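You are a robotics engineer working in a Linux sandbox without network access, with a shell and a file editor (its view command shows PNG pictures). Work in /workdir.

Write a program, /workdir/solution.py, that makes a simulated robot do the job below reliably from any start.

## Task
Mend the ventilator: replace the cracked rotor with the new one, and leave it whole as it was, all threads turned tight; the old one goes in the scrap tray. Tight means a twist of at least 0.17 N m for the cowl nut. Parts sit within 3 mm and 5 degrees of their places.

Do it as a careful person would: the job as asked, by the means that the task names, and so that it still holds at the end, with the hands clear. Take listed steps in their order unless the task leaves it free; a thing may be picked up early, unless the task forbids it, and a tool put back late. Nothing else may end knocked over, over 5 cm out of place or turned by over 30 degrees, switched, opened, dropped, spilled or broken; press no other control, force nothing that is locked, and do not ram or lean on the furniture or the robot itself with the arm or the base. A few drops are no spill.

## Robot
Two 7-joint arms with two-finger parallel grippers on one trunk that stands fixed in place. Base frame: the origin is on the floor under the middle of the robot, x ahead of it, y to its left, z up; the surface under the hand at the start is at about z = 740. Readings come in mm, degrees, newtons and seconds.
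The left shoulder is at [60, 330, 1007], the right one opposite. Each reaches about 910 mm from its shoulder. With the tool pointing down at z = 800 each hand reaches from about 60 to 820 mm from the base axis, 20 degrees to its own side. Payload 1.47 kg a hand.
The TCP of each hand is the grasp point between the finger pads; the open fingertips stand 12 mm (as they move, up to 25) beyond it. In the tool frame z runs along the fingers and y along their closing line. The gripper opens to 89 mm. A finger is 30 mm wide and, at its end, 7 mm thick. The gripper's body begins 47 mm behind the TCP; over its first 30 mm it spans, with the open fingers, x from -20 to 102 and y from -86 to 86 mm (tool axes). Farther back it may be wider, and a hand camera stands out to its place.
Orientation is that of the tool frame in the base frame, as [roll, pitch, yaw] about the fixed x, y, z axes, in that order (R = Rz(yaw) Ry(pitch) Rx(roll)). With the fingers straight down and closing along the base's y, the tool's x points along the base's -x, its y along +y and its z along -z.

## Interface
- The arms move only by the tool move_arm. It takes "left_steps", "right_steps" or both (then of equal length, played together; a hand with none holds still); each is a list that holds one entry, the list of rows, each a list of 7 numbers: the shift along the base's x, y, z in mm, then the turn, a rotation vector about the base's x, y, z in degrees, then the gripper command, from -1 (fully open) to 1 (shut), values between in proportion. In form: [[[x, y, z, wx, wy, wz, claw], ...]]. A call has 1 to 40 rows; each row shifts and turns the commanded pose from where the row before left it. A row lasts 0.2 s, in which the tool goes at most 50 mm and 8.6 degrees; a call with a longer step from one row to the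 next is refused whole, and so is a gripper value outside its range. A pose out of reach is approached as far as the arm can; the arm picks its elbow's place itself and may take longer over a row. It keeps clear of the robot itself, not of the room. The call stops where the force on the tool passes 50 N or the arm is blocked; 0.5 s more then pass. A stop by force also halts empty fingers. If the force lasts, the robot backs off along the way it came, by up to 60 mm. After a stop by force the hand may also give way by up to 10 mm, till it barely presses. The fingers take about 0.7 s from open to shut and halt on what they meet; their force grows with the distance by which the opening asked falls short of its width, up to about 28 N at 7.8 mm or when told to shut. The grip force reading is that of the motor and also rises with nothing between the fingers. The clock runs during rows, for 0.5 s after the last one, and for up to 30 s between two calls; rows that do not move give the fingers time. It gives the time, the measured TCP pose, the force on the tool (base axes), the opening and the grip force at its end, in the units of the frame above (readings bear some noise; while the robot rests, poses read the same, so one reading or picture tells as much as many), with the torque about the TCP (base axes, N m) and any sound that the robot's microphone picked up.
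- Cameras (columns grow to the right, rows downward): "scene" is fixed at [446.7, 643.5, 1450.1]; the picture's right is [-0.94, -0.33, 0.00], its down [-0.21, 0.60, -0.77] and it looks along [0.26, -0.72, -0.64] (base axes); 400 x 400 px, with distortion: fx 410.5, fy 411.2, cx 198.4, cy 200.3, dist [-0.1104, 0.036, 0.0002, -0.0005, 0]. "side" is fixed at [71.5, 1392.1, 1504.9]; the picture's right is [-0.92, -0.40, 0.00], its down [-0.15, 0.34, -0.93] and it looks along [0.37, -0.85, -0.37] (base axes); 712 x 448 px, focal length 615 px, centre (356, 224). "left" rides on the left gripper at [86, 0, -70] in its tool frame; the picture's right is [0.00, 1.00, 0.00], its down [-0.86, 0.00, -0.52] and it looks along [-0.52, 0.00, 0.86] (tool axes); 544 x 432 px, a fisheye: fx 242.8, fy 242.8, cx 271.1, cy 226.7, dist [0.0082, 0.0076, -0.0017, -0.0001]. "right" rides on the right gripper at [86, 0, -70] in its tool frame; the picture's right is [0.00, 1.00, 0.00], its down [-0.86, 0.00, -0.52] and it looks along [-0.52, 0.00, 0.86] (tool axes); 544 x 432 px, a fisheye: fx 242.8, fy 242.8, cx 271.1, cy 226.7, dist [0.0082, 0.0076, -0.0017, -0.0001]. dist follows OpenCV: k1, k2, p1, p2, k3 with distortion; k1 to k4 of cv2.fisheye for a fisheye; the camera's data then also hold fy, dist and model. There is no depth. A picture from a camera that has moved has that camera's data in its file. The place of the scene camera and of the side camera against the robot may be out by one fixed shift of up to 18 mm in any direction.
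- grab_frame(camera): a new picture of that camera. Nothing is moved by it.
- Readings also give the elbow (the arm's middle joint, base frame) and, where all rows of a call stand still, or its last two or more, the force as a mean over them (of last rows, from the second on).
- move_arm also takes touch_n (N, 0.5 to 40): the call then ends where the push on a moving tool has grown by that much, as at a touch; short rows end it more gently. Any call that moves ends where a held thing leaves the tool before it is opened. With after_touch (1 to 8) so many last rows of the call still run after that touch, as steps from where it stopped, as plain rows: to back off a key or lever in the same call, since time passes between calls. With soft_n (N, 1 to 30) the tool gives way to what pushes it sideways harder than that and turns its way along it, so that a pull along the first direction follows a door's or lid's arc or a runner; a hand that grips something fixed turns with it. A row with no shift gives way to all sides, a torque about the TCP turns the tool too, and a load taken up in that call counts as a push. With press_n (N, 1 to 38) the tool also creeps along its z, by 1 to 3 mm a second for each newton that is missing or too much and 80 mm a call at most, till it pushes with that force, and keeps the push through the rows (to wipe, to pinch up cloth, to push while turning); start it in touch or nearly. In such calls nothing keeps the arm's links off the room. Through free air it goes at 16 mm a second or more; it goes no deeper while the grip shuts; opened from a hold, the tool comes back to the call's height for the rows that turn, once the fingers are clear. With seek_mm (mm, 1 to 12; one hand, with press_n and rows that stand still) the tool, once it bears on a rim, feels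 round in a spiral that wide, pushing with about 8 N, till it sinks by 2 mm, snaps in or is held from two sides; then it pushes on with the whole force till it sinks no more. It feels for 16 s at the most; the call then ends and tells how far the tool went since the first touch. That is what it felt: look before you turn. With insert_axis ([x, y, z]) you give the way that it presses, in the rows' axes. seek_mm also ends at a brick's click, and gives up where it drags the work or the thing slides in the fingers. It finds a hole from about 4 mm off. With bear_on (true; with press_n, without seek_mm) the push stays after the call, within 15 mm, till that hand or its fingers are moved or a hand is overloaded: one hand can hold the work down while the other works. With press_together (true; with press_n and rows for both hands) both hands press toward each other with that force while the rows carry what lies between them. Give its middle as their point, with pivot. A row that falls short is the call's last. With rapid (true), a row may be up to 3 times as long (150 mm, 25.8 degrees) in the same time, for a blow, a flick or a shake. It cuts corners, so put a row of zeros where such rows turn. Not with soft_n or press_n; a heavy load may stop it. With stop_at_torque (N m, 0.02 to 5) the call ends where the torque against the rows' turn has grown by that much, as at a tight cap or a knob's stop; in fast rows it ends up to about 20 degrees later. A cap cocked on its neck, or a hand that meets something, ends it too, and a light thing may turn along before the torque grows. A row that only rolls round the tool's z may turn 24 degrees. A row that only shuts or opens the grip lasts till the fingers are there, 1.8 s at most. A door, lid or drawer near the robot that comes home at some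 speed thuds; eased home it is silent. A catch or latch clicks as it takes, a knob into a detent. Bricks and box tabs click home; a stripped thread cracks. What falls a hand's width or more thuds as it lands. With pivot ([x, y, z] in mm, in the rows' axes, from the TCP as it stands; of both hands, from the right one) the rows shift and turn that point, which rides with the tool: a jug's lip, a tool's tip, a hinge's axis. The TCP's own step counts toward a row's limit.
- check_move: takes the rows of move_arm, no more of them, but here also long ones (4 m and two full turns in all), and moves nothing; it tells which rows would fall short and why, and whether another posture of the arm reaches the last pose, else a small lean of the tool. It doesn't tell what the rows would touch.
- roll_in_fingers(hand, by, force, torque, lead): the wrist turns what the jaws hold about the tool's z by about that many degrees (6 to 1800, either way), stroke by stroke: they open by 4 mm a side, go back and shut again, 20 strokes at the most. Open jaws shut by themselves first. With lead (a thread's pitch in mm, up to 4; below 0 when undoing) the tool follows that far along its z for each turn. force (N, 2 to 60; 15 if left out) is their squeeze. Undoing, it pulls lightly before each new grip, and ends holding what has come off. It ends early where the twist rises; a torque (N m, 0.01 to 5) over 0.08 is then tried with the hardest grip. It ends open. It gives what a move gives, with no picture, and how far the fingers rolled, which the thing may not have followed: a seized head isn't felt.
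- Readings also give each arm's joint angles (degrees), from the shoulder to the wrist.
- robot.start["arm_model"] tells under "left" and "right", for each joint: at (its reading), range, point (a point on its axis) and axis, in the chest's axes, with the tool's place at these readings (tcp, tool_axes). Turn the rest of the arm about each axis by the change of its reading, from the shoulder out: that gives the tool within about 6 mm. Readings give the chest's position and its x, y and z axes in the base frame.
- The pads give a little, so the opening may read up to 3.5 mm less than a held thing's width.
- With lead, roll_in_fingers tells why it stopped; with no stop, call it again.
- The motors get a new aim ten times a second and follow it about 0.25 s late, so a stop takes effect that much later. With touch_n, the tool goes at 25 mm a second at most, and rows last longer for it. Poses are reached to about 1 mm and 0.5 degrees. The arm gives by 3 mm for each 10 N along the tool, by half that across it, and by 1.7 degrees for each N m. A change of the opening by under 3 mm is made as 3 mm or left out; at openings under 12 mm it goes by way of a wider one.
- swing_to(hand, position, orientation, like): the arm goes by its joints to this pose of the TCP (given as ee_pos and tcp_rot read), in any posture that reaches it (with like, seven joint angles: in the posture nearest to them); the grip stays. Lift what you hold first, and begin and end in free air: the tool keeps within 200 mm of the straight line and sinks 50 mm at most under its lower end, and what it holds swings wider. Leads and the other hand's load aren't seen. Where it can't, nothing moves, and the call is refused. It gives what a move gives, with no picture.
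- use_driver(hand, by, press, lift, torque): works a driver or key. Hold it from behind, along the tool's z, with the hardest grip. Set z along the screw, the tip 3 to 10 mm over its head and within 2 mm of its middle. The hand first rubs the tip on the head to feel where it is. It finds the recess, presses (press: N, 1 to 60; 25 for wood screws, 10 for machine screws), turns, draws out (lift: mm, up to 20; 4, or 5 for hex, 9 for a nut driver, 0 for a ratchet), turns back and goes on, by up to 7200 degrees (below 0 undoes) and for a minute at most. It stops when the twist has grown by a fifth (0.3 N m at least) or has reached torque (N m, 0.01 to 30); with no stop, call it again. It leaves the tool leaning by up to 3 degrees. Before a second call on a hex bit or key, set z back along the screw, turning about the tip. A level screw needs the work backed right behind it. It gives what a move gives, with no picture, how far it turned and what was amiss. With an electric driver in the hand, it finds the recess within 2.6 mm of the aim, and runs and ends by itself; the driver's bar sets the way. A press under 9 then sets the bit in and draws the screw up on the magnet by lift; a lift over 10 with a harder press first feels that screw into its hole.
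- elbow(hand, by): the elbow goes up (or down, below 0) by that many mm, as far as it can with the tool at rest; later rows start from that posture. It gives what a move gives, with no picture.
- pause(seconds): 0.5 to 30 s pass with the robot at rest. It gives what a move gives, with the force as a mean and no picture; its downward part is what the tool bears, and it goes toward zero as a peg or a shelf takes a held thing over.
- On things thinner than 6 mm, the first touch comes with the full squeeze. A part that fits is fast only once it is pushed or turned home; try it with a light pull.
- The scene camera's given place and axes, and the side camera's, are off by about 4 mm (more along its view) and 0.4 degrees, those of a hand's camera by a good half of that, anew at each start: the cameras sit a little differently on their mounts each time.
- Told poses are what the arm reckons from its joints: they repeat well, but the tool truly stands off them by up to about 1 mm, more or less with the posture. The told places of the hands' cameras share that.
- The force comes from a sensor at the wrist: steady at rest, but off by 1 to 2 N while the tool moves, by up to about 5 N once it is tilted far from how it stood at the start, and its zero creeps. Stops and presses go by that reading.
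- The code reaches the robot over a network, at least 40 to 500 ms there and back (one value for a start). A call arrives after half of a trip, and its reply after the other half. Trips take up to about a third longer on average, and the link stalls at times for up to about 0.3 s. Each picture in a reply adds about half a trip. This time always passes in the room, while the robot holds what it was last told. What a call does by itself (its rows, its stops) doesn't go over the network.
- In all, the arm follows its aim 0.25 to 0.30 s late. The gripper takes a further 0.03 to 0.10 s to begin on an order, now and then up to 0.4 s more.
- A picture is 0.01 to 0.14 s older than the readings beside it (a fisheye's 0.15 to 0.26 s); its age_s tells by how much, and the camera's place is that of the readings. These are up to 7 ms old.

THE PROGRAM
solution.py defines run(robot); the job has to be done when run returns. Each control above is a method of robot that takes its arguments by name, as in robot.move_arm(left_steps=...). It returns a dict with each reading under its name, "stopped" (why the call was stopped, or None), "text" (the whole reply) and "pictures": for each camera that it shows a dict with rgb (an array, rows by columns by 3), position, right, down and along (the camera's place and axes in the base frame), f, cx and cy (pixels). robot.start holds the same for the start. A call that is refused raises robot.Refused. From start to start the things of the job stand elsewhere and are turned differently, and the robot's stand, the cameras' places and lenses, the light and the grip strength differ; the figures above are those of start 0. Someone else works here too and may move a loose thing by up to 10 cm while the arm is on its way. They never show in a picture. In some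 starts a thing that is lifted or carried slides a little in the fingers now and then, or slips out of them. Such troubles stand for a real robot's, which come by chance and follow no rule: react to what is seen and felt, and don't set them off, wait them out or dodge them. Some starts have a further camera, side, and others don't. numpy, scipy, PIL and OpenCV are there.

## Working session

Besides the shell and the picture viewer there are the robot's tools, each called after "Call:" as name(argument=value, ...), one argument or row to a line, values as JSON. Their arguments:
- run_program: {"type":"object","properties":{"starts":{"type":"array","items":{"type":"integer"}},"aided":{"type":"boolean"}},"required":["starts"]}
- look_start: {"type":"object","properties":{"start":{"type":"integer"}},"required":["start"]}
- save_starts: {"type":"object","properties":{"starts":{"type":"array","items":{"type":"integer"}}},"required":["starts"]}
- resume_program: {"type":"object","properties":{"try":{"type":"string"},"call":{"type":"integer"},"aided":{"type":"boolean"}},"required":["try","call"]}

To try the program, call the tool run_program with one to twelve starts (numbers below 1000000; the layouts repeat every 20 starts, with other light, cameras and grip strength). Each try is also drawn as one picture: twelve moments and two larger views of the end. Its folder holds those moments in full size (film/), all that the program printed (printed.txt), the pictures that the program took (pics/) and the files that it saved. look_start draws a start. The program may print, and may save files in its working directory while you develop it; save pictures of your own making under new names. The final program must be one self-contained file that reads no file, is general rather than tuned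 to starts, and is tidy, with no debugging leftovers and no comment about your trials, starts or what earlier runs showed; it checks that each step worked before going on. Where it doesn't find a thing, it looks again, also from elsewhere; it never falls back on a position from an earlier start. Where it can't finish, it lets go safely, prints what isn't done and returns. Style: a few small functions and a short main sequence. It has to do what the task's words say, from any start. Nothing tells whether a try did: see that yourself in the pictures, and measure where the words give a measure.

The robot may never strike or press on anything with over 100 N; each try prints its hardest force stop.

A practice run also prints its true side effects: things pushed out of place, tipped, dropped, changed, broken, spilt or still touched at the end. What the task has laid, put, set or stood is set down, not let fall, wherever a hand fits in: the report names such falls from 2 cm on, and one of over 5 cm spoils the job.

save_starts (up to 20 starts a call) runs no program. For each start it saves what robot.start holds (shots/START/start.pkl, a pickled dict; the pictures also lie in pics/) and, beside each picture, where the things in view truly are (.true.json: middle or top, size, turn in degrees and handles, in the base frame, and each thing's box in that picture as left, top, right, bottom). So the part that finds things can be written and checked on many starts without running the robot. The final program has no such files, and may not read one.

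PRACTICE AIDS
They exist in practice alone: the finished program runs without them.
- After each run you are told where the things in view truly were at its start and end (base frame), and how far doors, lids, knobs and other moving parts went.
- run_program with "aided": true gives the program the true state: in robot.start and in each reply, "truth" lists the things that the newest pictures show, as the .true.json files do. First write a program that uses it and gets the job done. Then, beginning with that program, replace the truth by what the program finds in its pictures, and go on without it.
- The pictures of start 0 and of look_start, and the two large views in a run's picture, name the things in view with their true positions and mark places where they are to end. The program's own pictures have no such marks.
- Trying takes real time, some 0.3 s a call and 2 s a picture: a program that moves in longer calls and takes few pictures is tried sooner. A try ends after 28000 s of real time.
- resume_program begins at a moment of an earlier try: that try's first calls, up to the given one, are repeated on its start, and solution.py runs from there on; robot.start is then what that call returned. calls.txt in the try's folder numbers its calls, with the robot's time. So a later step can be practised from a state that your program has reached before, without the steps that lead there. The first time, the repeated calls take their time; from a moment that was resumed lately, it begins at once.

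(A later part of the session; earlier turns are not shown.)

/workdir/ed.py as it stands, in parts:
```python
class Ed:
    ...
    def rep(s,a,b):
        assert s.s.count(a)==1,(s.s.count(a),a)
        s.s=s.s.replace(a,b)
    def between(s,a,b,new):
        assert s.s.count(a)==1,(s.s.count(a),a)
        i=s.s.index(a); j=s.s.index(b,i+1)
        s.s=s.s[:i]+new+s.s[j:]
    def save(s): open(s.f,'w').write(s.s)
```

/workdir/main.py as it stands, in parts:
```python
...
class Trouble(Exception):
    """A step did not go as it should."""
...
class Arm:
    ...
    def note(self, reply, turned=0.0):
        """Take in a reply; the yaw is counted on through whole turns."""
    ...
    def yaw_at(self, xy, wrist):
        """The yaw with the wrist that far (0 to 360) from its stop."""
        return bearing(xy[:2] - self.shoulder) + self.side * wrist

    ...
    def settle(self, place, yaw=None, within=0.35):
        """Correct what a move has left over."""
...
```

```bash
cd /workdir && wc -l main.py && sed -n 1,330p main.py
```

```text
982 main.py
"""Mend the ventilator: swap its cracked rotor for the new one.

The arm nearer the ventilator does the work. The ventilator stands loose, so the other arm holds
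it down. Lengths are in mm, angles in degrees, forces in N, all in the base frame.
"""
from collections import namedtuple

import cv2
import numpy as np
from scipy import ndimage
from scipy.spatial.transform import Rotation

TABLE = 740.0
TRAY_FLOOR = TABLE + 4
FLANGE_TOP = TABLE + 6
ROTOR_SEAT = TABLE + 25
SPINDLE_TOP = TABLE + 35.5
COWL_SEAT = TABLE + 36
HUB_TOP = TABLE + 48.5
SCREEN_TOP = TABLE + 51
NUT_SEAT = TABLE + 56
STUD_TOP = TABLE + 63
NUT_TOP = TABLE + 71
CLEAR = TABLE + 90
STUD_RADIUS = 64
THREAD_PITCH = 1.0
TIGHT = 0.25
STROKE = 300
REACH = 700
FINGERTIPS = np.array([0, 0, 24.5])
CAMERA = np.array([86, 0, -70])
VIEWPOINTS = [(640, 120), (600, 400), (600, -60), (700, 200)]
UPRIGHT = np.zeros(2)
UP = np.array([0, 0, 1.0])

# face: height of what is seen from above; width, tips: the grip and the fingertips' height in it;
# rings: (colour, inner radius, outer radius) as seen from above.
Part = namedtuple("Part", "name radius face width tips rings")
NUT = Part("cowl nut", 12, 10, 23.5, 3, [("dark", 0, 10), ("wood", 22, 30)])
COWL = Part("cowl", 82, 20, 41, 23, [("white", 0, 50), ("white", 50, 80), ("wood", 104, 116)])
NEW_ROTOR = Part("new rotor", 43, 10, 23.5, 14, [("blue", 0, 32), ("wood", 48, 58)])
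OLD_ROTOR = Part("cracked rotor", 43, 10, 23.5, 14, [("tan", 0, 32), ("wood", 48, 58)])
SCRAPPED = OLD_ROTOR._replace(rings=[("tan", 0, 32), ("red", 46, 56)])
BASE = Part("base", 90, 6, 0, 0, [("white", 70, 86), ("dark", 52, 64), ("wood", 104, 116)])
TRAY = Part("scrap tray", 105, 30, 0, 0, [("red", 0, 62), ("wood", 112, 124)])


class Trouble(Exception):
    """A step did not go as it should."""


class Unseen(Trouble):
    """A thing was not found in a picture."""


# ---------------------------------------------------------------- geometry

def unit(angle):
    return np.stack([np.cos(np.radians(angle)), np.sin(np.radians(angle))], -1)


def bearing(vector):
    return np.degrees(np.arctan2(vector[1], vector[0]))


def wrap(angle, period=360):
    return (angle + period / 2) % period - period / 2


def length(vector):
    return np.linalg.norm(vector, axis=-1)


def at(xy, z):
    return np.array([xy[0], xy[1], z], float)


def tilt_towards(heading, lean):
    """The rotation vector (x, y) that swings downward fingers towards a heading."""
    return lean * unit(heading - 90)


def orientation(yaw, tilt=(0, 0)):
    """Fingers down, the camera towards the robot at yaw 0; then tilted."""
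    upright = Rotation.from_euler("xyz", [180, 0, 180 + yaw], degrees=True)
    return Rotation.from_rotvec(at(tilt, 0), degrees=True) * upright


def search_pattern(spacing):
    """Offsets to try, nearest first."""
    return [np.zeros(2), *spacing * unit(np.array([0, 180, 60, 240, 120, 300]))]


# ---------------------------------------------------------------- seeing

def project(picture, points):
    """Pixels of points in a fisheye picture."""
    axes = np.array([picture["right"], picture["down"], picture["along"]])
    x, y, z = np.moveaxis((points - picture["position"]) @ axes.T, -1, 0)
    off_axis = np.maximum(np.hypot(x, y), 1e-9)
    angle = np.arctan2(off_axis, z)
    scale = angle * np.polyval([*picture["dist"][::-1], 1], angle ** 2) / off_axis
    return (np.float32(picture["f"] * x * scale + picture["cx"]),
            np.float32(picture["fy"] * y * scale + picture["cy"]))


def sort_colours(rgb):
    """Masks of the job's colours, judged against the wood so that light and cast drop out."""
    red, green, blue = np.moveaxis(cv2.GaussianBlur(rgb, (0, 0), 1) + 3, -1, 0)
    warm, yellow = np.log(red / green), np.log(green / blue)
    woody = (warm > 0.18) & (warm < 0.8) & (yellow > 0.2) & (red > 35)
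    if woody.mean() < 0.02:
        raise Trouble("the table is not in view")
    level = np.median(green[woody])
    light, cold = green / level, (blue - red) / level
    hue = warm - 0.55 * yellow
    hue -= np.median(hue[woody])
    tint = (warm + yellow) / np.median((warm + yellow)[woody])
    pale = (abs(tint) < 0.35) & (light > 1.5)
    cast = np.median(tint[pale]) if pale.mean() > 0.01 else 0
    tint = (tint - cast) / (1 - cast)
    masks = {"white": (abs(tint) < 0.3) & (light > 1.1),
             "dark": (light < 1) & (abs(cold) < 0.22) & (green > 4),
             "tan": (hue < -0.14) & (tint > 0.4) & (light > 0.7),
             "blue": cold > 0.3,
             "red": hue > 0.45}
    masks["wood"] = ~np.any(list(masks.values()), 0) & (tint > 0.3) & (light > 0.2)
    masks["table"] = masks["wood"] & (hue > -0.05)
    return masks


def largest_hull(mask):
    """The convex hull of the largest solid patch of a mask."""
    solid = np.uint8(ndimage.binary_opening(mask, iterations=5))
    outlines = cv2.findContours(solid, cv2.RETR_EXTERNAL, cv2.CHAIN_APPROX_SIMPLE)[0]
    if not outlines:
        raise Trouble("the table is not in view")
    return cv2.fillConvexPoly(0 * solid, cv2.convexHull(max(outlines, key=cv2.contourArea)), 1) > 0


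class View:
    """A hand camera's picture, redrawn as a plan of the level z round a middle."""

    def __init__(self, picture, middle, z, half=(200, 200), cell=1.0):
        self.cell = cell
        axes = [np.arange(m - h, m + h, cell) for m, h in zip(middle, half)]
        self.xy = np.stack(np.meshgrid(*axes, indexing="ij"), -1)
        points = np.dstack([self.xy, np.full(self.xy.shape[:2], z)])
        self.rgb = cv2.remap(picture["rgb"], *project(picture, points), cv2.INTER_LINEAR)
        self.masks = sort_colours(self.rgb)

    def sample(self, layer, points):
        index = np.moveaxis((points - self.xy[0, 0]) / self.cell, -1, 0)
        return ndimage.map_coordinates(np.float32(layer), index, order=1)

    def likeness(self, part):
        """For each place, the share of the part's worst ring that has the right colour."""
        shares = []
        for colour, inner, outer in part.rings:
            span = np.arange(-(outer // self.cell), outer // self.cell + 1) * self.cell
            radius = np.hypot(*np.meshgrid(span, span))
            ring = np.float32((radius >= inner) & (radius <= outer))
            shares.append(cv2.filter2D(np.float32(self.masks[colour]), -1, ring / ring.sum(),
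                                       borderType=cv2.BORDER_CONSTANT))
        return ndimage.gaussian_filter(np.prod(shares, 0), 1)

    def find(self, part, near=None):
        """Roughly where the part is, or None. Of several, the one nearest to near."""
        likeness = self.likeness(part)
        labels, count = ndimage.label(likeness > max(0.3, 0.7 * likeness.max()))
        peaks = ndimage.maximum_position(likeness, labels, range(1, count + 1)) if count else []
        rank = (lambda i: -likeness[i]) if near is None else (lambda i: length(self.xy[i] - near))
        return self.xy[min(peaks, key=rank)] if peaks else None

    def middle(self, part, rough):
        """The exact middle: of a white disc by its edge, else of the patch of colour."""
        colour = part.rings[0][0]
        for _ in range(3):
            if colour == "white":
                rough = self.fit_edge(rough, part.radius)
            else:
                patch = ndimage.binary_fill_holes(self.masks[colour])
                rough = self.xy[patch & (length(self.xy - rough) < part.radius + 5)].mean(0)
        return rough

    def fit_edge(self, middle, radius):
        rays, radii = unit(np.arange(0, 360, 2)), radius + np.arange(-10, 10, 0.1)
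        profile = self.sample(self.rgb[..., 2], middle + rays[:, None] * radii[:, None])
        edge = radii[ndimage.gaussian_filter1d(profile, 10, order=1).argmin(1)]
        terms, weight = np.c_[rays, np.ones(len(rays))], np.ones(len(rays))
        for _ in range(12):
            fit = np.linalg.lstsq(terms * weight[:, None], edge * weight, rcond=None)[0]
            weight = 1 / np.hypot(0.3, edge - terms @ fit)
        return middle + fit[:2]

    def mark_angle(self, middle, inner, outer, count):
        """The bearing of evenly spaced dark marks in a ring of a white disc."""
        angles, radii = np.arange(0, 360, 0.25), np.arange(inner, outer, 0.5)
        ring = self.sample(self.rgb[..., 2], middle + unit(angles)[:, None] * radii[:, None]).mean(1)
        shade = 1 - ring / ndimage.median_filter(ring, 241, mode="wrap")
        shade = ndimage.gaussian_filter1d(shade.reshape(count, -1).mean(0), 4, mode="wrap")
        offset = wrap(angles[:len(shade)] - angles[shade.argmax()], 360 / count)
        weight = np.maximum(shade - shade.max() / 3, 0) * (abs(offset) < 16)
        return angles[shade.argmax()] + np.average(offset, weights=weight)

    def share(self, colour, middle, radius):
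        return self.masks[colour][length(self.xy - middle) < radius].mean()


# ---------------------------------------------------------------- one arm

class Arm:
    """Moves are those of self.point: the fingertips, or the foot of the part in the hand."""

    def __init__(self, robot, readings, name):
        self.robot, self.readings, self.name = robot, readings, name
        self.side = 1 if name == "left" else -1
        self.model = robot.start["arm_model"][name]
        self.shoulder = np.array(self.model["point"][0][:2])
        self.opening = float(self.read("gripper_width"))
        self.point, self.load = FINGERTIPS, None
        self.camera_error = np.zeros(3)
        self.yaw, self.lean = 0.0, UPRIGHT
        self.zero = 0.0, 0.0
        self.note({})

    def read(self, key):
        return np.array(self.readings[f"{self.name}_{key}"], float)

    def note(self, reply, turned=0.0):
        """Take in a reply; the yaw is counted on through whole turns."""
        self.readings.update(reply)
        axis = np.cross(-UP, self.rotation.apply(UP))[:2]
        self.tilt = axis * np.degrees(np.arcsin(min(length(axis), 1))) / max(length(axis), 1e-9)
        upright = Rotation.from_rotvec(at(-self.tilt, 0), degrees=True) * self.rotation
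        expected = self.yaw + turned / 2
        self.yaw = expected + wrap(bearing(upright.apply([-1, 0, 0])) - expected)

    @property
    def rotation(self):
        return Rotation.from_euler("xyz", self.read("tcp_rot"), degrees=True)

    @property
    def place(self):
        return self.read("ee_pos") + self.rotation.apply(self.point)

    @property
    def push(self):
        return self.read("wrist_force")[2] - self.zero[0]

    @property
    def twist(self):
        return self.read("wrist_torque")[2] - self.zero[1]

    def tare(self):
        if abs(self.read("wrist_force")[2]) < 6:
            self.zero = self.read("wrist_force")[2], self.read("wrist_torque")[2]

    def spare_reach(self, xy):
        return REACH - length(xy[..., :2] - self.shoulder)

    def yaw_at(self, xy, wrist):
        """The yaw with the wrist that far (0 to 360) from its stop."""
        return bearing(xy[:2] - self.shoulder) + self.side * wrist

    def play(self, steps, rest=0, **feeling):
        """Run rows of six numbers. True if they ended early for a harmless reason: a touch or twist
        that was looked for, a thing that came free, or the jolt that it gave the other hand."""
        steps = np.vstack([np.reshape(steps, (-1, 6)), np.zeros((rest, 6))])
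        steps = np.diff(np.cumsum(steps, 0).round(1), axis=0, prepend=0).round(1)
        claw = np.clip(1 - 2 * self.opening / 89, -1, 1)
        for first in range(0, len(steps), 40):
            rows = [[*map(float, row), float(claw)] for row in steps[first:first + 40]]
            reply = self.robot.move_arm(**{f"{self.name}_steps": [rows]}, **feeling)
            self.note(reply, sum(row[5] for row in rows))
            if self.load and self.read("gripper_width") < self.load.width - 5:
                lost, self.load, self.point = self.load, None, FINGERTIPS
                raise Trouble(f"the {lost.name} slipped out of the fingers")
            why = reply["stopped"]
            if why:
                jolted = f"{self.name} hand" not in why and length(steps[:, :3].sum(0)) < 15
                if "asked" in why or "left the tool" in why or "limit" in why and (jolted or feeling):
                    return True
                raise Trouble(why)
        return False

    def move(self, place, yaw=None, step=40, rest=0, **feeling):
        """Go in a straight line. True if a touch that was looked for ended the move."""
        yaw = self.yaw if yaw is None else yaw
        for _ in range(3):
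            shift = place - orientation(yaw, self.lean).apply(self.point) - self.read("ee_pos")
            turn, swing = yaw - self.yaw, self.lean - self.tilt
            count = int(max(length(shift) / step, (abs(turn) + length(swing)) / 8)) + 1
            path = [orientation(self.yaw + t * turn, self.tilt + t * swing)
                    for t in np.linspace(0, 1, count + 1)]
            stopped = self.play([[*shift / count, *(b * a.inv()).as_rotvec(degrees=True)]
                                 for a, b in zip(path, path[1:])], rest, **feeling)
            if feeling or not stopped:
                return stopped
        raise Trouble("the arm is stopped again and again")

    def swing(self, place, yaw, posture):
        """Go by the joints, into the posture nearest to this one."""
        turned, self.yaw = orientation(yaw, self.lean), yaw
        self.note(self.robot.swing_to(
            hand=self.name, position=(place - turned.apply(self.point)).tolist(),
            orientation=turned.as_euler("xyz", degrees=True).tolist(),
            like=[float(-self.side * self.yaw_at(place, 0)), *map(float, posture)]))

    def settle(self, place, yaw=None, within=0.35):
        """Correct what a move has left over."""
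        yaw = self.yaw if yaw is None else yaw
        for _ in range(5):
            miss = place - self.place
            if max(length(miss[:2]), abs(miss[2]) / 2, abs(yaw - self.yaw)) < within or self.push > 5:
                break
            self.move(self.place + miss * (1 if length(miss) > 2 else 0.7), yaw, step=10)

    def rise(self, z):
        if self.place[2] < z - 2:
            self.move(at(self.place, z), step=20)

    def travel(self, place, yaw=None, step=40, rest=0):
        """Up, across and down."""
        self.rise(CLEAR)
        if yaw is not None and abs(yaw - self.yaw) > 100 and not self.load:
            self.roll(yaw - self.yaw_at(place, 0) + self.yaw_at(self.place, 0) - self.yaw)
        self.move(at(place, max(place[2], CLEAR)), yaw, step, rest)
        if place[2] < CLEAR - 2:
            self.move(place, yaw, step=15)
```

```bash
cd /workdir && sed -n 330,700p main.py
```

```text
            self.move(place, yaw, step=15)

    def roll(self, angle, rise=0.0, rate=23, rest=0, **feeling):
        count = int(abs(angle) / rate) + 1
        axis = -self.rotation.apply(UP) if length(self.tilt) > 2 else UP
        return self.play([np.r_[rise * UP, angle * axis] / count] * count, rest, **feeling)

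    def lower(self, z, step=1.0):
        """Go down towards z till something is felt twice at one height; gives the height reached."""
        for _ in range(6):
            before = self.place[2]
            count = int(abs(z - before) / step) + 1
            touched = self.play([[0, 0, (z - before) / count, 0, 0, 0]] * count, touch_n=2)
            if not touched or before - self.place[2] < 0.5:
                break
        return self.place[2]

    def give(self):
        """The row that adds one newton straight down, given how the joints and the tool yield."""
        turn, origin, points, axes = Rotation.identity(), np.zeros(3), [], []
        changes = self.read("joint angles") - self.model["at"]
        for change, point, axis in zip(changes, self.model["point"], self.model["axis"]):
            points.append(origin + turn.apply(point))
            axes.append(turn.apply(axis))
            turn = turn * Rotation.from_rotvec(change * np.array(axis), degrees=True)
            origin = points[-1] - turn.apply(point)
        levers = np.cross(axes, origin + turn.apply(self.model["tcp"]) - points)
        bends = levers @ -UP / (1e6 * np.array([1.5, 1.5, 1, 1, 1, 0.8, 0.8]))
        fingers = self.rotation.apply(UP)
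        return np.r_[bends @ levers - 0.15 * (UP + fingers * fingers[2]), np.degrees(bends @ axes)]

    def add_push(self, force):
        count = int(abs(force) / 3) + 1
        self.play([self.give() * force / count] * count, rest=2)

    def press(self, force):
        """Bring the downward push on what the hand touches to this force."""
        for _ in range(3):
            if abs(force - self.push) < 1.5 + force / 15:
                break
            self.add_push(force - self.push)

    def is_fast(self):
        """Whether the thing in the fingers withstands a light pull."""
        for _ in range(3):
            if self.push > -1.3:
                self.add_push(-2.5 - self.push)
        return self.push <= -1.3

    def grip(self, opening):
        if opening != self.opening:
            self.opening = opening
            self.play([], rest=2)

    def shut_on(self, part):
        self.tare()
        self.grip(0)
        if abs(self.read("gripper_width") - part.width) > 2.5:
            raise Trouble(f"the fingers missed the {part.name}")

    def take(self, part, foot):
        self.load, self.point = part, self.rotation.inv().apply(foot - self.read("ee_pos"))

    def let_go(self):
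        self.load, self.point = None, FINGERTIPS
        if self.opening == 0 and self.read("gripper_width") > 3:
            self.grip(min(float(self.read("gripper_width")) + 14, 89))

    def picture(self):
        picture = dict(self.robot.grab_frame(camera=self.name)["pictures"][self.name])
        picture["rgb"] = np.float32(picture["rgb"])
        picture["position"] = picture["position"] - self.rotation.apply(self.camera_error)
        return picture

    def hover(self, camera_place, yaw):
        """Bring the camera to a place, the hand upright and the elbow up."""
        self.rise(CLEAR)
        self.point, self.lean = FINGERTIPS, UPRIGHT
        place = camera_place - orientation(yaw).apply(CAMERA - FINGERTIPS)
        if length(place - self.place) > 3 or abs(yaw - self.yaw) > 3:
            self.travel(place, yaw, rest=2)
        if max(abs(self.read("joint angles")[[2, 4]])) > 40 and place[2] > CLEAR + 100:
            self.straighten(place, yaw)

    def look_down(self, xy, z):
        self.hover(at(xy, z + 260), self.yaw_at(xy, 150))
        return self.picture()

    def straighten(self, place, yaw):
        """Take up the upright posture in which the wrist can make a nearly full turn."""
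        self.point, self.lean = FINGERTIPS, UPRIGHT
        self.swing(place, yaw, [0, 0, 115, 0, 70, self.side * (yaw - self.yaw_at(place, 180))])
        self.play([], rest=2)

    def stand_aside(self):
        place = at(self.shoulder + [380, self.side * 170], TABLE + 260)
        if length(self.place - place) > 10:
            self.rise(CLEAR + 60)
            heading = self.yaw_at(place, 0) - self.yaw_at(self.place, 0)
            self.lean = Rotation.from_euler("z", heading, degrees=True).apply(at(self.lean, 0))[:2]
            self.move(place, self.yaw + heading)
            self.straighten(place, self.yaw_at(place, 150))


# ---------------------------------------------------------------- the table and both arms

class Bench:
    """Both arms, the latest plan of the table, and what is known of the ventilator."""

    def __init__(self, robot):
        readings = dict(robot.start)
        self.arms = [Arm(robot, readings, name) for name in ("left", "right")]
        self.hand, self.helper = self.arms
        self.plan, self.bare, self.viewpoint = None, None, 0
        self.vent = self.stud_line = self.approach = self.held_at = None
        self.topmost, self.nuts = COWL, []
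        self.home = None

    def clear_for(self, arm):
        """Send the other arm out of this one's way."""
        self.release_hold()
        self.arms[arm is self.arms[0]].stand_aside()

    def survey(self):
        """Make a plan of the table from high above, with the shut fingers blacked out."""
        arm, (x, y) = self.hand, VIEWPOINTS[self.viewpoint % len(VIEWPOINTS)]
        self.clear_for(arm)
        if self.plan is None:
            arm.stand_aside()
        arm.rise(CLEAR)
        arm.opening = 0
        arm.hover(np.array([x, arm.side * y, TABLE + 460]), arm.side * 165)
        picture = arm.picture()
        column, row = map(int, project(picture, arm.place))
        picture["rgb"][row - 27:, column - 32:column + 32] = 0
        plan = View(picture, (540, 0), TABLE + 10, half=(320, 800), cell=2.5)
        table = largest_hull(plan.masks["table"])
        plan.masks = {colour: mask & table for colour, mask in plan.masks.items()}
        self.plan, self.bare = plan, ndimage.median_filter(plan.masks["wood"], 5)

    def search(self, part):
        """Roughly where a loose part lies on the plan."""
        found = self.plan.find(part)
        if found is None:
            raise Unseen(f"the {part.name} is not to be seen")
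        return found

    def locate(self, arm, part, xy, foot=TABLE):
        """Look at a part from straight above; gives its middle and the view."""
        for _ in range(4):
            view = View(arm.look_down(xy, foot + part.face), xy, foot + part.face)
            rough = view.find(part, xy)
            if rough is None or length(rough - xy) > 125:
                break
            aim, xy = xy, view.middle(part, rough)
            if length(xy - aim) < 10:
                return xy, view
        raise Unseen(f"the {part.name} is not where it was")

    def free_spot(self, part, near):
        """Claim the nearest bare place for a part: a rotor where both arms reach it, the others
        on the working arm's side."""
        xy, aside = self.plan.xy, unit(self.approach + 90 * self.hand.side)
        room = ndimage.distance_transform_edt(np.pad(self.bare, 1))[1:-1, 1:-1] * self.plan.cell
        margins = [3 * (room - max(part.radius + 28, 60)), xy[..., 0] - 340]
        if part in (OLD_ROTOR, NEW_ROTOR):
            margins += [arm.spare_reach(xy) - 40 for arm in self.arms]
        else:
            margins += [self.hand.spare_reach(xy) - 90, (xy - self.vent) @ aside - part.radius - 100]
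        cost = length(xy - near) - 30 * np.minimum(margins, 0).sum(0)
        spot = xy.reshape(-1, 2)[cost.argmin()]
        self.bare &= length(xy - spot) > part.radius + 20
        return spot

    def look_at_vent(self):
        """Measure the ventilator's middle and the line of its studs, and see what is on it."""
        if self.vent is None:
            self.vent = self.search(COWL)
            if self.vent[1] < -30:
                self.helper, self.hand = self.arms
                self.clear_for(self.hand)
        picture = self.hand.look_down(self.vent, NUT_SEAT if self.topmost is COWL else FLANGE_TOP)
        if View(picture, self.vent, FLANGE_TOP).find(BASE) is None:
            self.vent, view = self.locate(self.hand, COWL, self.vent, COWL_SEAT)
            angle, period = view.mark_angle(self.vent, 60, 72, 2), 180
            self.topmost = COWL
        else:
            self.vent, view = self.locate(self.hand, BASE, self.vent)
            angle, period = view.mark_angle(self.vent, 76, 84, 4) + 45, 90
            self.topmost = next((rotor for rotor in (OLD_ROTOR, NEW_ROTOR)
                                 if view.share(rotor.rings[0][0], self.vent, 35) > 0.2), BASE)
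        known = angle if self.stud_line is None else self.stud_line
        self.stud_line = known + wrap(angle - known, period)
        self.nuts = [end for end in (1, -1)
                     if self.topmost is COWL and view.share("dark", self.stud(end), 13) > 0.4]

    def expect(self, topmost, nuts=0):
        self.look_at_vent()
        if self.topmost is not topmost or len(self.nuts) != nuts:
            raise Trouble(f"the ventilator shows its {self.topmost.name} and {len(self.nuts)} nuts")

    def stud(self, end):
        return self.vent + end * STUD_RADIUS * unit(self.stud_line)

    def hold_down(self, corner, spot, lean, wrist, opening):
        """Lay a corner of the helper's leaning fingers on a spot of the ventilator."""
        arm, back = self.helper, at(-unit(self.approach), 0)
        swerve = self.approach - arm.yaw_at(self.vent, 0)
        flip = 1 if swerve * arm.side > 0 else -1
        arm.point, arm.lean = np.array(corner), tilt_towards(swerve, lean)
        arm.swing(at(arm.shoulder + [540, 0], TABLE + 190), swerve + arm.side * wrist,
                  [15, 0, 135, -150 * flip, 30, wrist - 30 * flip])
        arm.opening, arm.lean = opening, tilt_towards(self.approach, lean)
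        yaw = self.approach + arm.side * wrist
        arm.move(at(spot + 60 * back, CLEAR + 40), yaw)
        self.held_at = spot
        arm.move(spot + 14 * back + 10 * UP, yaw, step=15)
        arm.move(spot + 6 * UP, yaw, step=5, rest=2)
        arm.tare()
        if abs(arm.lower(spot[2] - 7) - spot[2]) > 4:
            raise Trouble("the helping hand did not find the ventilator")
        arm.press(15)

    def hold_flange(self):
        spot = at(self.vent - 85.5 * unit(self.approach), FLANGE_TOP)
        self.hold_down([0, -6 * self.helper.side, 23], spot, lean=50, wrist=-90, opening=0)

    def hold_screen(self):
        spot = at(self.vent - 17 * unit(self.approach), SCREEN_TOP)
        self.hold_down([15, 0, 12], spot, lean=62, wrist=0, opening=89)

    def release_hold(self):
        if self.held_at is not None:
            arm, back = self.helper, at(-unit(self.approach), 0)
            if length(arm.place - self.held_at) < 10 and arm.push > 3:
                arm.press(0)
            arm.move(at(arm.place, self.held_at[2] + 7), step=3)
            arm.move(self.held_at + 16 * back + 12 * UP, step=8)
            arm.move(at(self.held_at + 100 * back, CLEAR + 40), step=25)
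            self.held_at = None

    def make_safe(self):
        """Take the forces off, put down what is carried and lift the hands."""
        for arm in [self.hand] if self.held_at is not None else self.arms:
            if abs(arm.push) > 4 and arm.place[2] < CLEAR:
                arm.press(0)
            if not arm.load:
                arm.let_go()
        self.release_hold()
        for arm in self.arms:
            if arm.load:
                self.clear_for(arm)
                set_down(arm, self.free_spot(arm.load, arm.place[:2]), slack=25)
            arm.rise(CLEAR)


# ---------------------------------------------------------------- handling

def reach_round(arm, part, foot, yaw):
    """Bring the open fingers down on both sides of a part."""
    tips = foot + (part.tips + 15 * np.sin(np.radians(length(arm.lean)))) * UP
    arm.rise(CLEAR)
    arm.opening = part.width + 15
    arm.travel(tips + 30 * UP, yaw)
    arm.tare()
    if arm.move(tips, yaw, step=5, touch_n=6) or arm.push > 4:
        raise Trouble(f"the fingers met something over the {part.name}")
    arm.settle(tips, within=0.6)


def grasp(arm, part, foot, wrist=120, goal=None):
    """Take a loose part. The hand leans outwards if the part or its goal is too far to reach."""
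    farthest = foot if goal is None else min(foot, goal, key=arm.spare_reach)
    lean = np.clip(-arm.spare_reach(farthest) / 2.2, 0, 40)
    arm.lean = tilt_towards(arm.yaw_at(farthest, 0), lean)
    reach_round(arm, part, foot, arm.yaw_at(farthest, 180) if lean else arm.yaw_at(foot, wrist))
    arm.shut_on(part)
    across = arm.rotation.apply([0, 1, 0])
    arm.take(part, foot + across * ((arm.place - foot) @ across))


def pick_up(bench, arm, part, rough, goal=None):
    """Look closely at a part on the table and take it, the fingers where there is most room."""
    xy, view = bench.locate(arm, part, rough)

    def room(wrist):
        sides = arm.yaw_at(xy, wrist) + np.r_[50:131:10, 230:311:10]
        beside = xy + unit(sides)[:, None] * (part.radius + np.array([[9], [16], [23]]))
        return view.sample(view.masks["wood"], beside).mean() - abs(wrist - 130) / 3000

    grasp(arm, part, at(xy, TABLE), max(range(60, 240, 10), key=room) if part is NUT else 130, goal)
    vacated = length(bench.plan.xy - xy) < 1.2 * part.radius + 8
    bench.plan.masks[part.rings[0][0]] &= ~vacated
    bench.bare |= vacated
    return xy, view


def set_down(arm, xy, z=TABLE, slack=13):
    """Let go only once the part stands, no more than slack from the height at which it should."""
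    arm.travel(at(xy, z + 45), step=30)
    arm.move(at(xy, z + 12), step=5, touch_n=5)
    if abs(arm.lower(z - slack - 3, step=1.5) - z) > slack:
        raise Trouble(f"the {arm.load.name} found no footing")
    arm.let_go()
    arm.rise(CLEAR)


def within_reach(bench, arm, part):
    """Where a part lies for this arm to take; the nearer arm brings it there if need be."""
    xy = bench.search(part)
    if arm.spare_reach(xy) < 0:
        carrier = max(bench.arms, key=lambda each: each.spare_reach(xy))
        bench.clear_for(carrier)
        spot = bench.free_spot(part, xy)
        pick_up(bench, carrier, part, xy)
        set_down(carrier, spot)
        xy = spot
    bench.clear_for(arm)
    return xy


def feel_home(arm, xy, yaw, perch, seat, sway):
    """Lower the part in the hand onto its pins. As it may have slid in the fingers, it is first
    perched on them to learn its height; then it is swayed here and there till it sinks."""
    arm.travel(at(xy + [4, 0], STUD_TOP + 4), yaw, step=30)
    if not -6 < arm.lower(perch - 8, step=1.5) - perch < 18:
        raise Trouble(f"the {arm.load.name} did not find its pins")
    arm.take(arm.load, at(arm.place, perch))
    for offset in search_pattern(1.5):
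        arm.move(at(arm.place, perch + 4), step=3)
        arm.settle(at(xy + offset, perch + 4), yaw)
        if arm.lower(seat - 4, step=0.7) > seat + 3:
            arm.add_push(4)
            arm.play([[0, 0, 0, 0, 0, way * sway / 4] for way in np.repeat([1, -1, -1, 1], 4)])
            arm.lower(seat - 4, step=0.7)
        if arm.place[2] < seat + 3:
            return arm.let_go()
    raise Trouble(f"the {arm.load.name} does not go on")


def regrip_nut(arm, foot, way):
    """Open, wind the wrist back and grip again, for a stroke that way (1 undoes, -1 does up)."""
    arm.let_go()
    arm.roll(arm.yaw_at(foot, 180) - way * STROKE / 2 - arm.yaw)
    arm.settle(foot + NUT.tips * UP, within=0.8)
    arm.shut_on(NUT)


def loosen(bench, stud):
    """Undo a tight nut till it runs freely."""
    arm, foot = bench.hand, at(stud, NUT_SEAT)
    reach_round(arm, NUT, foot, arm.yaw_at(foot, 120))
    for _ in range(4):
        bench.helper.press(15)
        regrip_nut(arm, foot, 1)
        if not arm.roll(STROKE, THREAD_PITCH / 2, rate=15, rest=2) and abs(arm.twist) < 0.08:
            return arm.let_go()
    raise Trouble("the nut does not come loose")


def run_off(arm, stud):
    """Turn a loose nut past the end of its thread, and only then lift it, straight up."""
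    foot = at(stud, NUT_SEAT)
    reach_round(arm, NUT, foot, arm.yaw_at(foot, 120))
    for climbed in np.arange(2, 12) * THREAD_PITCH * STROKE / 360:
        regrip_nut(arm, foot + min(climbed, 5) * UP, 1)
        if arm.roll(STROKE, rate=20, stop_at_torque=0.08):
            raise Trouble("the nut runs stiffly")
        if climbed > STUD_TOP - NUT_SEAT - THREAD_PITCH:
            arm.move(arm.place + 4.5 * UP, step=5, rest=2)
            if arm.push > -1.3 and not arm.move(arm.place + 8 * UP, step=2, touch_n=2.5):
```

```bash
cd /workdir && sed -n '700,$p' main.py; cat dev/tail.py
```

```text
            if arm.push > -1.3 and not arm.move(arm.place + 8 * UP, step=2, touch_n=2.5):
                return arm.take(NUT, arm.place - NUT.tips * UP)
            arm.move(foot + (5 + NUT.tips) * UP, step=2)
    raise Trouble("the nut does not come off")


def start_thread(arm, stud):
    """Set the nut in the hand on a stud and turn it till the thread has taken."""
    arm.travel(at(stud, CLEAR), arm.yaw + arm.yaw_at(stud, 0) - arm.yaw_at(arm.place, 0), step=30)
    above = STUD_TOP + 11
    for offset in search_pattern(1.8):
        arm.roll(arm.yaw_at(stud, 180) + 90 - arm.yaw)
        arm.settle(at(stud + offset, above))
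        if abs(arm.lower(STUD_TOP - 12, step=0.8) - STUD_TOP) > 9:
            break
        arm.load = None
        arm.tare()
        arm.add_push(3)
        arm.roll(-180, -THREAD_PITCH / 2, rate=8, stop_at_torque=0.08)
        if arm.is_fast():
            arm.add_push(2 - arm.push)
            return arm.let_go()
        arm.load, above = NUT, arm.place[2] + 2
    raise Trouble("the nut does not take the thread")


def tighten(bench):
    """Turn the gripped nut on in small steps; True once it has borne the full twist twice."""
    arm, twists = bench.hand, []
    bench.helper.press(15)
    while len(twists) < 16 and sum(twist > TIGHT for twist in twists) < 2:
        arm.roll(-2.5, rate=1.5, rest=1)
        twists.append(arm.twist)
    return sorted(twists)[-2] > 0.85 * TIGHT


def screw_down(bench, stud):
    """Run a nut down its stud and turn it tight."""
    arm, foot = bench.hand, at(stud, NUT_SEAT + 0.5)
    reach_round(arm, NUT, foot, arm.yaw_at(foot, 150))
    for _ in range(14):
        bench.helper.press(15)
        regrip_nut(arm, foot, -1)
        if arm.roll(20 - STROKE, -0.7, rate=8, stop_at_torque=0.12) and tighten(bench):
            return arm.let_go()
    raise Trouble("the nut does not come tight")


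def touch_top(arm, xy, z):
    """Lay the shut fingertips on a thing; gives how much higher than z it stands."""
    arm.rise(CLEAR)
    arm.grip(0)
    arm.travel(at(xy, z + 16))
    return arm.lower(z - 8, step=1.5) - z


def pull_off_spindle(bench):
    """Pull the cracked rotor harder and harder while the helper bears on the screen's rim."""
    arm, foot = bench.hand, at(bench.vent, ROTOR_SEAT)
    yaw = arm.yaw + wrap(bench.approach + 180 - arm.yaw)
    arm.travel(at(bench.vent, CLEAR + 130), yaw)
    bench.hold_screen()
    reach_round(arm, OLD_ROTOR, foot, yaw)
    arm.shut_on(OLD_ROTOR)
    start = arm.place[2]
    for _ in range(18):
        bench.helper.press(np.clip(8 - 1.25 * arm.push, 15, 38))
        arm.add_push(-3)
        if arm.place[2] > start + 4 and arm.push > -4:
            arm.take(OLD_ROTOR, arm.place - OLD_ROTOR.tips * UP)
            bench.clear_for(arm)
            return arm.move(at(foot, SCREEN_TOP + 5), step=4)
    raise Trouble("the cracked rotor does not come off")


def press_home(arm, xy):
    """Push the new rotor down its spindle till it snaps, and try it with a pull."""
    if abs(touch_top(arm, xy, HUB_TOP)) > 4:
        raise Trouble("the new rotor is not on its spindle")
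    arm.tare()
    for force in range(10, 39, 4):
        arm.add_push(force - arm.push)
        if "snap" in arm.readings["text"]:
            break
    arm.press(0)
    arm.rise(HUB_TOP + 6)
    reach_round(arm, NEW_ROTOR, at(xy, ROTOR_SEAT), arm.yaw)
    arm.shut_on(NEW_ROTOR)
    fast = arm.is_fast()
    arm.move(at(arm.place, ROTOR_SEAT + NEW_ROTOR.tips), step=2)
    arm.let_go()
    if not fast:
        raise Trouble("the new rotor has not snapped home")


def shift_vent(bench, goal):
    """Slide the closed ventilator over the table by its knob."""
    arm = bench.hand
    grasp(arm, COWL, at(bench.vent, COWL_SEAT), goal=goal)
    arm.load = None
    arm.move(at(goal, COWL_SEAT), step=8)
    bench.vent = arm.place[:2]
    arm.let_go()


def turn_vent(bench, turn):
    """Turn the closed ventilator by its knob. Two grips, crosswise, draw it under the fingers,
    so that its middle is known by feel."""
    arm = bench.hand
    grasp(arm, COWL, at(bench.vent, COWL_SEAT), wrist=90)
    foot = arm.place
    arm.let_go()
    arm.roll(90 * arm.side)
    arm.settle(foot + COWL.tips * UP)
    arm.shut_on(COWL)
    yaw = arm.yaw
    arm.roll(turn, rate=6, rest=2)
    bench.vent = arm.place[:2]
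    bench.stud_line += arm.yaw - yaw
    arm.let_go()


def free_approach(bench):
    """The heading along which the helper can come in low without meeting the tray or the rotor."""
    swerves = np.arange(-36, 37, 3)
    headings = bench.helper.yaw_at(bench.vent, 0) + swerves
    lanes = bench.vent - unit(headings)[:, None] * np.arange(150, 200, 10)[:, None]
    things = ndimage.binary_opening(bench.plan.masks["red"] | bench.plan.masks["blue"])
    room = bench.plan.sample(ndimage.distance_transform_edt(~things) * bench.plan.cell, lanes)
    return headings[np.argmax(np.minimum(room.min(1), 45) - 0.2 * abs(swerves - 15 * bench.helper.side))]


# ---------------------------------------------------------------- the steps

def line_up_vent(bench):
    """Bring the ventilator within reach, its studs square to the way the helper comes in.
    Where it is then felt and where it is seen gives the error of the camera's mount."""
    arm = bench.hand
    bench.home = bench.home or (bench.vent, bench.stud_line)
    too_far = STUD_RADIUS + 10 - arm.spare_reach(bench.vent)
    if too_far > 10:
        shift_vent(bench, bench.vent - too_far * unit(arm.yaw_at(bench.vent, 0)))
        bench.look_at_vent()
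    bench.approach = free_approach(bench)
    turn_vent(bench, wrap(bench.approach + 90 - bench.stud_line, 180))
    felt = bench.vent
    bench.look_at_vent()
    if length(bench.vent - felt) > 9 or abs(wrap(bench.approach + 90 - bench.stud_line, 180)) > 8:
        raise Trouble("the ventilator did not follow the hand")
    arm.camera_error += arm.rotation.inv().apply(at(bench.vent - felt, 0))


def take_off_nuts(bench):
    arm = bench.hand
    bench.hold_flange()
    for end in bench.nuts:
        bench.look_at_vent()
        loosen(bench, bench.stud(end))
    arm.rise(CLEAR)
    bench.clear_for(arm)
    for end in bench.nuts:
        bench.look_at_vent()
        run_off(arm, bench.stud(end))
        set_down(arm, bench.free_spot(NUT, bench.vent - [150, 0]))
    bench.expect(COWL)


def take_off_cowl(bench):
    arm = bench.hand
    if bench.topmost is COWL:
        grasp(arm, COWL, at(bench.vent, COWL_SEAT))
        arm.move(arm.place + 16 * UP, step=2, rest=2)
        if arm.push < -3:
            arm.move(at(arm.place, COWL_SEAT), step=2)
            arm.let_go()
            raise Trouble("the base comes up with the cowl")
        set_down(arm, bench.free_spot(COWL, bench.vent))
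    bench.expect(OLD_ROTOR)


def pull_old_rotor(bench):
    if bench.topmost is not OLD_ROTOR:
        return
    arm, tray = bench.hand, bench.search(TRAY)
    if arm.spare_reach(tray) > 15:
        goal = at(bench.locate(arm, TRAY, tray)[0], TRAY_FLOOR)
    else:
        goal = at(bench.free_spot(OLD_ROTOR, (bench.vent + tray) / 2), TABLE)
    pull_off_spindle(bench)
    set_down(arm, goal[:2], goal[2])
    bench.expect(BASE)


def scrap_old_rotor(bench):
    if bench.plan.find(SCRAPPED) is not None:
        return
    tray = bench.search(TRAY)
    arm = max(bench.arms, key=lambda each: each.spare_reach(tray))
    rotor = within_reach(bench, arm, OLD_ROTOR)
    tray = bench.locate(arm, TRAY, tray)[0]
    pick_up(bench, arm, OLD_ROTOR, rotor, tray)
    set_down(arm, tray, TRAY_FLOOR)
    bench.locate(arm, SCRAPPED, tray, TRAY_FLOOR)


def fit_new_rotor(bench):
    arm = bench.hand
    if bench.topmost is BASE:
        pick_up(bench, arm, NEW_ROTOR, within_reach(bench, arm, NEW_ROTOR))
        feel_home(arm, bench.vent, arm.yaw_at(bench.vent, 130), SPINDLE_TOP, ROTOR_SEAT + 2, sway=24)
        bench.expect(NEW_ROTOR)
    press_home(arm, bench.vent)


def fit_cowl(bench):
    arm = bench.hand
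    if bench.topmost is NEW_ROTOR:
        cowl, view = pick_up(bench, arm, COWL, within_reach(bench, arm, COWL))
        yaw = arm.yaw + wrap(bench.stud_line - view.mark_angle(cowl, 60, 68, 2), 180)
        feel_home(arm, bench.vent, yaw, COWL_SEAT + 11, COWL_SEAT, sway=6)
    bench.expect(COWL)


def fit_nuts(bench):
    """Start both nuts, turn them tight, and try the first once more."""
    arm = bench.hand
    for end in {1, -1} - set(bench.nuts):
        pick_up(bench, arm, NUT, within_reach(bench, arm, NUT))
        start_thread(arm, bench.stud(end))
        bench.expect(COWL, len(bench.nuts) + 1)
    bench.hold_flange()
    for end in (-1, 1, -1):
        bench.look_at_vent()
        screw_down(bench, bench.stud(end))
        if touch_top(arm, bench.stud(end), NUT_TOP) > 2.5:
            loosen(bench, bench.stud(end))
            run_off(arm, bench.stud(end))
            raise Trouble("a nut jammed above its seat")


def put_vent_back(bench):
    place, stud_line = bench.home
    if abs(stud_line - bench.stud_line) > 3:
        turn_vent(bench, stud_line - bench.stud_line)
    if length(place - bench.vent) > 3:
        shift_vent(bench, place)
    bench.expect(COWL, nuts=2)


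STEPS = [("line up the ventilator", line_up_vent),
         ("take off the nuts", take_off_nuts),
         ("take off the cowl", take_off_cowl),
         ("pull the cracked rotor", pull_old_rotor),
         ("put the cracked rotor in the scrap tray", scrap_old_rotor),
         ("press the new rotor on", fit_new_rotor),
         ("put the cowl on", fit_cowl),
         ("screw the nuts on tight", fit_nuts),
         ("put the ventilator back as it stood", put_vent_back)]


def attempt(robot, bench, title, step):
    """Do a step from a fresh look at the table, again if it goes wrong; True when it is done."""
    bench.viewpoint = 0
    for _ in range(6):
        try:
            bench.make_safe()
            bench.survey()
            bench.look_at_vent()
            step(bench)
            return True
        except (Trouble, robot.Refused) as trouble:
            print(f"Trying to {title}: {trouble}")
            bench.viewpoint += isinstance(trouble, Unseen)
    return False


def run(robot):
    bench = Bench(robot)
    for number, (title, step) in enumerate(STEPS):
        if not attempt(robot, bench, title, step):
            print("Not done:", "; ".join(title for title, _ in STEPS[number:]))
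            break
    attempt(robot, bench, "clear the hands", lambda _: bench.hand.stand_aside())

# ================= development only
import pickle as _pk, traceback as _tb
np.set_printoptions(suppress=True,precision=2,linewidth=250)
_log=open('log.txt','w'); _S={'truth':{},'n':0,'clock':0}
def _p(*a): print(_S['n'],'%.0f'%_S['clock'],*a,file=_log,flush=True)
def _tr(r): return '; '.join(f"{t['name'].replace('vent ','').replace('cowl n','n')} {[int(x) for x in t.get('centre',[])]} y{t['yaw']:.0f}"+(f" t{t['tilt']}" if t.get('tilt') else '') for t in r.get('truth',[]) if t['name'] not in ('scrap','vent leaflet'))
class _Robot:
    def __init__(s,r): s.r=r; s.start=r.start; s.Refused=r.Refused; s.calls=[]
    def __getattr__(s,k):
        def f(**kw):
            _S['n']+=1
            r=getattr(s.r,k)(**kw); _S['clock']=r.get('clock',_S['clock']); _S['last']=r
            s.calls.append((_S['n'],k,kw,{a:b for a,b in r.items() if a!='pictures'}))
            if k=='grab_frame': _pk.dump(r,open('g%04d.pkl'%_S['n'],'wb')); _pk.dump(s.calls,open('calls.pkl','wb'))
            ex=[l for l in r['text'].split('\n') if 'heard' in l or 'reach' in l]
            if ex or (r['stopped'] and 'asked' not in r['stopped']): _p('   !!',ex,r['stopped'] or '',_tr(r) if r['stopped'] else '')
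            return r
        return f
def _wrap(owner,name,show):
    g=globals() if owner is None else None
    f=g[name] if g else getattr(owner,name)
    def w(*a,**k):
        out=f(*a,**k); show(out,*a,**k); return out
    if g: g[name]=w
    else: setattr(owner,name,w)
_wrap(Arm,'lower',lambda o,s,z,**k:_p('  lower',s.name,s.place))
_wrap(Arm,'is_fast',lambda o,s:_p('  fast',o,'%.1f'%s.push,s.place))
_wrap(Arm,'take',lambda o,s,p,f:_p('  take',p.name,f,s.point))
_wrap(Arm,'roll',lambda o,s,a,*r,**k:s.opening==0 and s.read('gripper_width')>5 and _p('  roll %.0f'%a,o,'yaw %.0f push %.1f twist %.2f'%(s.yaw,s.push,s.twist),s.place))
_wrap(Bench,'locate',lambda o,s,a,p,*r,**k:_p('  locate',p.name,o[0],'%.2f'%o[1].likeness(p).max()))
_wrap(Bench,'search',lambda o,s,p,*r,**k:_p('  search',p.name,o,'%.2f'%s.plan.likeness(p).max()))
_wrap(Bench,'look_at_vent',lambda o,s,**k:_p('  vent',s.vent,'%.1f'%s.stud_line,s.topmost.name,s.nuts,_tr(_S['last'])))
_wrap(Bench,'free_spot',lambda o,s,p,*r,**k:_p('  spot',p.name,o))
_wrap(Bench,'hold_down',lambda o,s,*r,**k:_p('  hold %.0f'%s.approach,s.helper.place,s.helper.read('wrist_force'),s.helper.read('joint angles').round()))
def attempt(robot, bench, title, step, *arguments):
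    bench.viewpoint=0
    for _ in range(4):
        try:
            _p('==',title)
            bench.make_safe()
            bench.survey(); bench.look_at_vent()
            step(bench, *arguments)
            return True
        except (Trouble, robot.Refused) as trouble:
            print(_S['n'],f"{title}: {str(trouble)[:80]}"); _p('TROUBLE',trouble,[f'{f.name}:{f.lineno}' for f in _tb.extract_tb(trouble.__traceback__) if f.name!='w'],_tr(_S['last']))
            bench.viewpoint += isinstance(trouble, Unseen)
    return False
_run=run
def run(robot):
    r=_Robot(robot)
    try: _run(r)
    finally: _pk.dump(r.calls,open('calls.pkl','wb'))
```

```bash
cd /workdir && cp main.py dev/main_v4.py && cat ed.py && python3 - <<'EOF'
from ed import Ed
e=Ed()
e.between('''        turned, self.yaw = orientation(yaw, self.lean), yaw
''','''    def settle(''','''        turned = orientation(yaw, self.lean)
        goal = dict(position=(place - turned.apply(self.point)).tolist(),
                    orientation=turned.as_euler("xyz", degrees=True).tolist(),
                    like=[float(-self.side * self.yaw_at(place, 0)), *map(float, posture)])
        for _ in range(3):
            with suppress(self.robot.Refused):
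                reply, self.yaw = self.robot.swing_to(hand=self.name, **goal), yaw
                return self.note(reply)
        raise Trouble(f"the {self.name} arm finds no way into its posture")

''')
e.rep('from collections import namedtuple\n','from collections import namedtuple\nfrom contextlib import suppress\n')
e.save()
EOF
sed -n '/def swing/,/def rise/p' main.py
```

```text
class Ed:
    def __init__(s,f='main.py'): s.f=f; s.s=open(f).read()
    def rep(s,a,b):
        assert s.s.count(a)==1,(s.s.count(a),a)
        s.s=s.s.replace(a,b)
    def between(s,a,b,new):
        assert s.s.count(a)==1,(s.s.count(a),a)
        i=s.s.index(a); j=s.s.index(b,i+1)
        s.s=s.s[:i]+new+s.s[j:]
    def save(s): open(s.f,'w').write(s.s)
    def swing(self, place, yaw, posture):
        """Go by the joints, into the posture nearest to this one."""
        turned = orientation(yaw, self.lean)
        goal = dict(position=(place - turned.apply(self.point)).tolist(),
                    orientation=turned.as_euler("xyz", degrees=True).tolist(),
                    like=[float(-self.side * self.yaw_at(place, 0)), *map(float, posture)])
        for _ in range(3):
            with suppress(self.robot.Refused):
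                reply, self.yaw = self.robot.swing_to(hand=self.name, **goal), yaw
                return self.note(reply)
        raise Trouble(f"the {self.name} arm finds no way into its posture")

    def settle(self, place, yaw=None, within=0.35):
        """Correct what a move has left over."""
        yaw = self.yaw if yaw is None else yaw
        for _ in range(5):
            miss = place - self.place
            if max(length(miss[:2]), abs(miss[2]) / 2, abs(yaw - self.yaw)) < within or self.push > 5:
                break
            self.move(self.place + miss * (1 if length(miss) > 2 else 0.7), yaw, step=10)

    def rise(self, z):
```

```bash
cd /workdir && cat main.py dev/tail.py > solution.py && python3 -c "import solution" && rm -f log.txt && df -h . | tail -1 && du -sh . 
```

```text
/dev/vda        252G  3.8G   78G   5% /
2.5G	.
```

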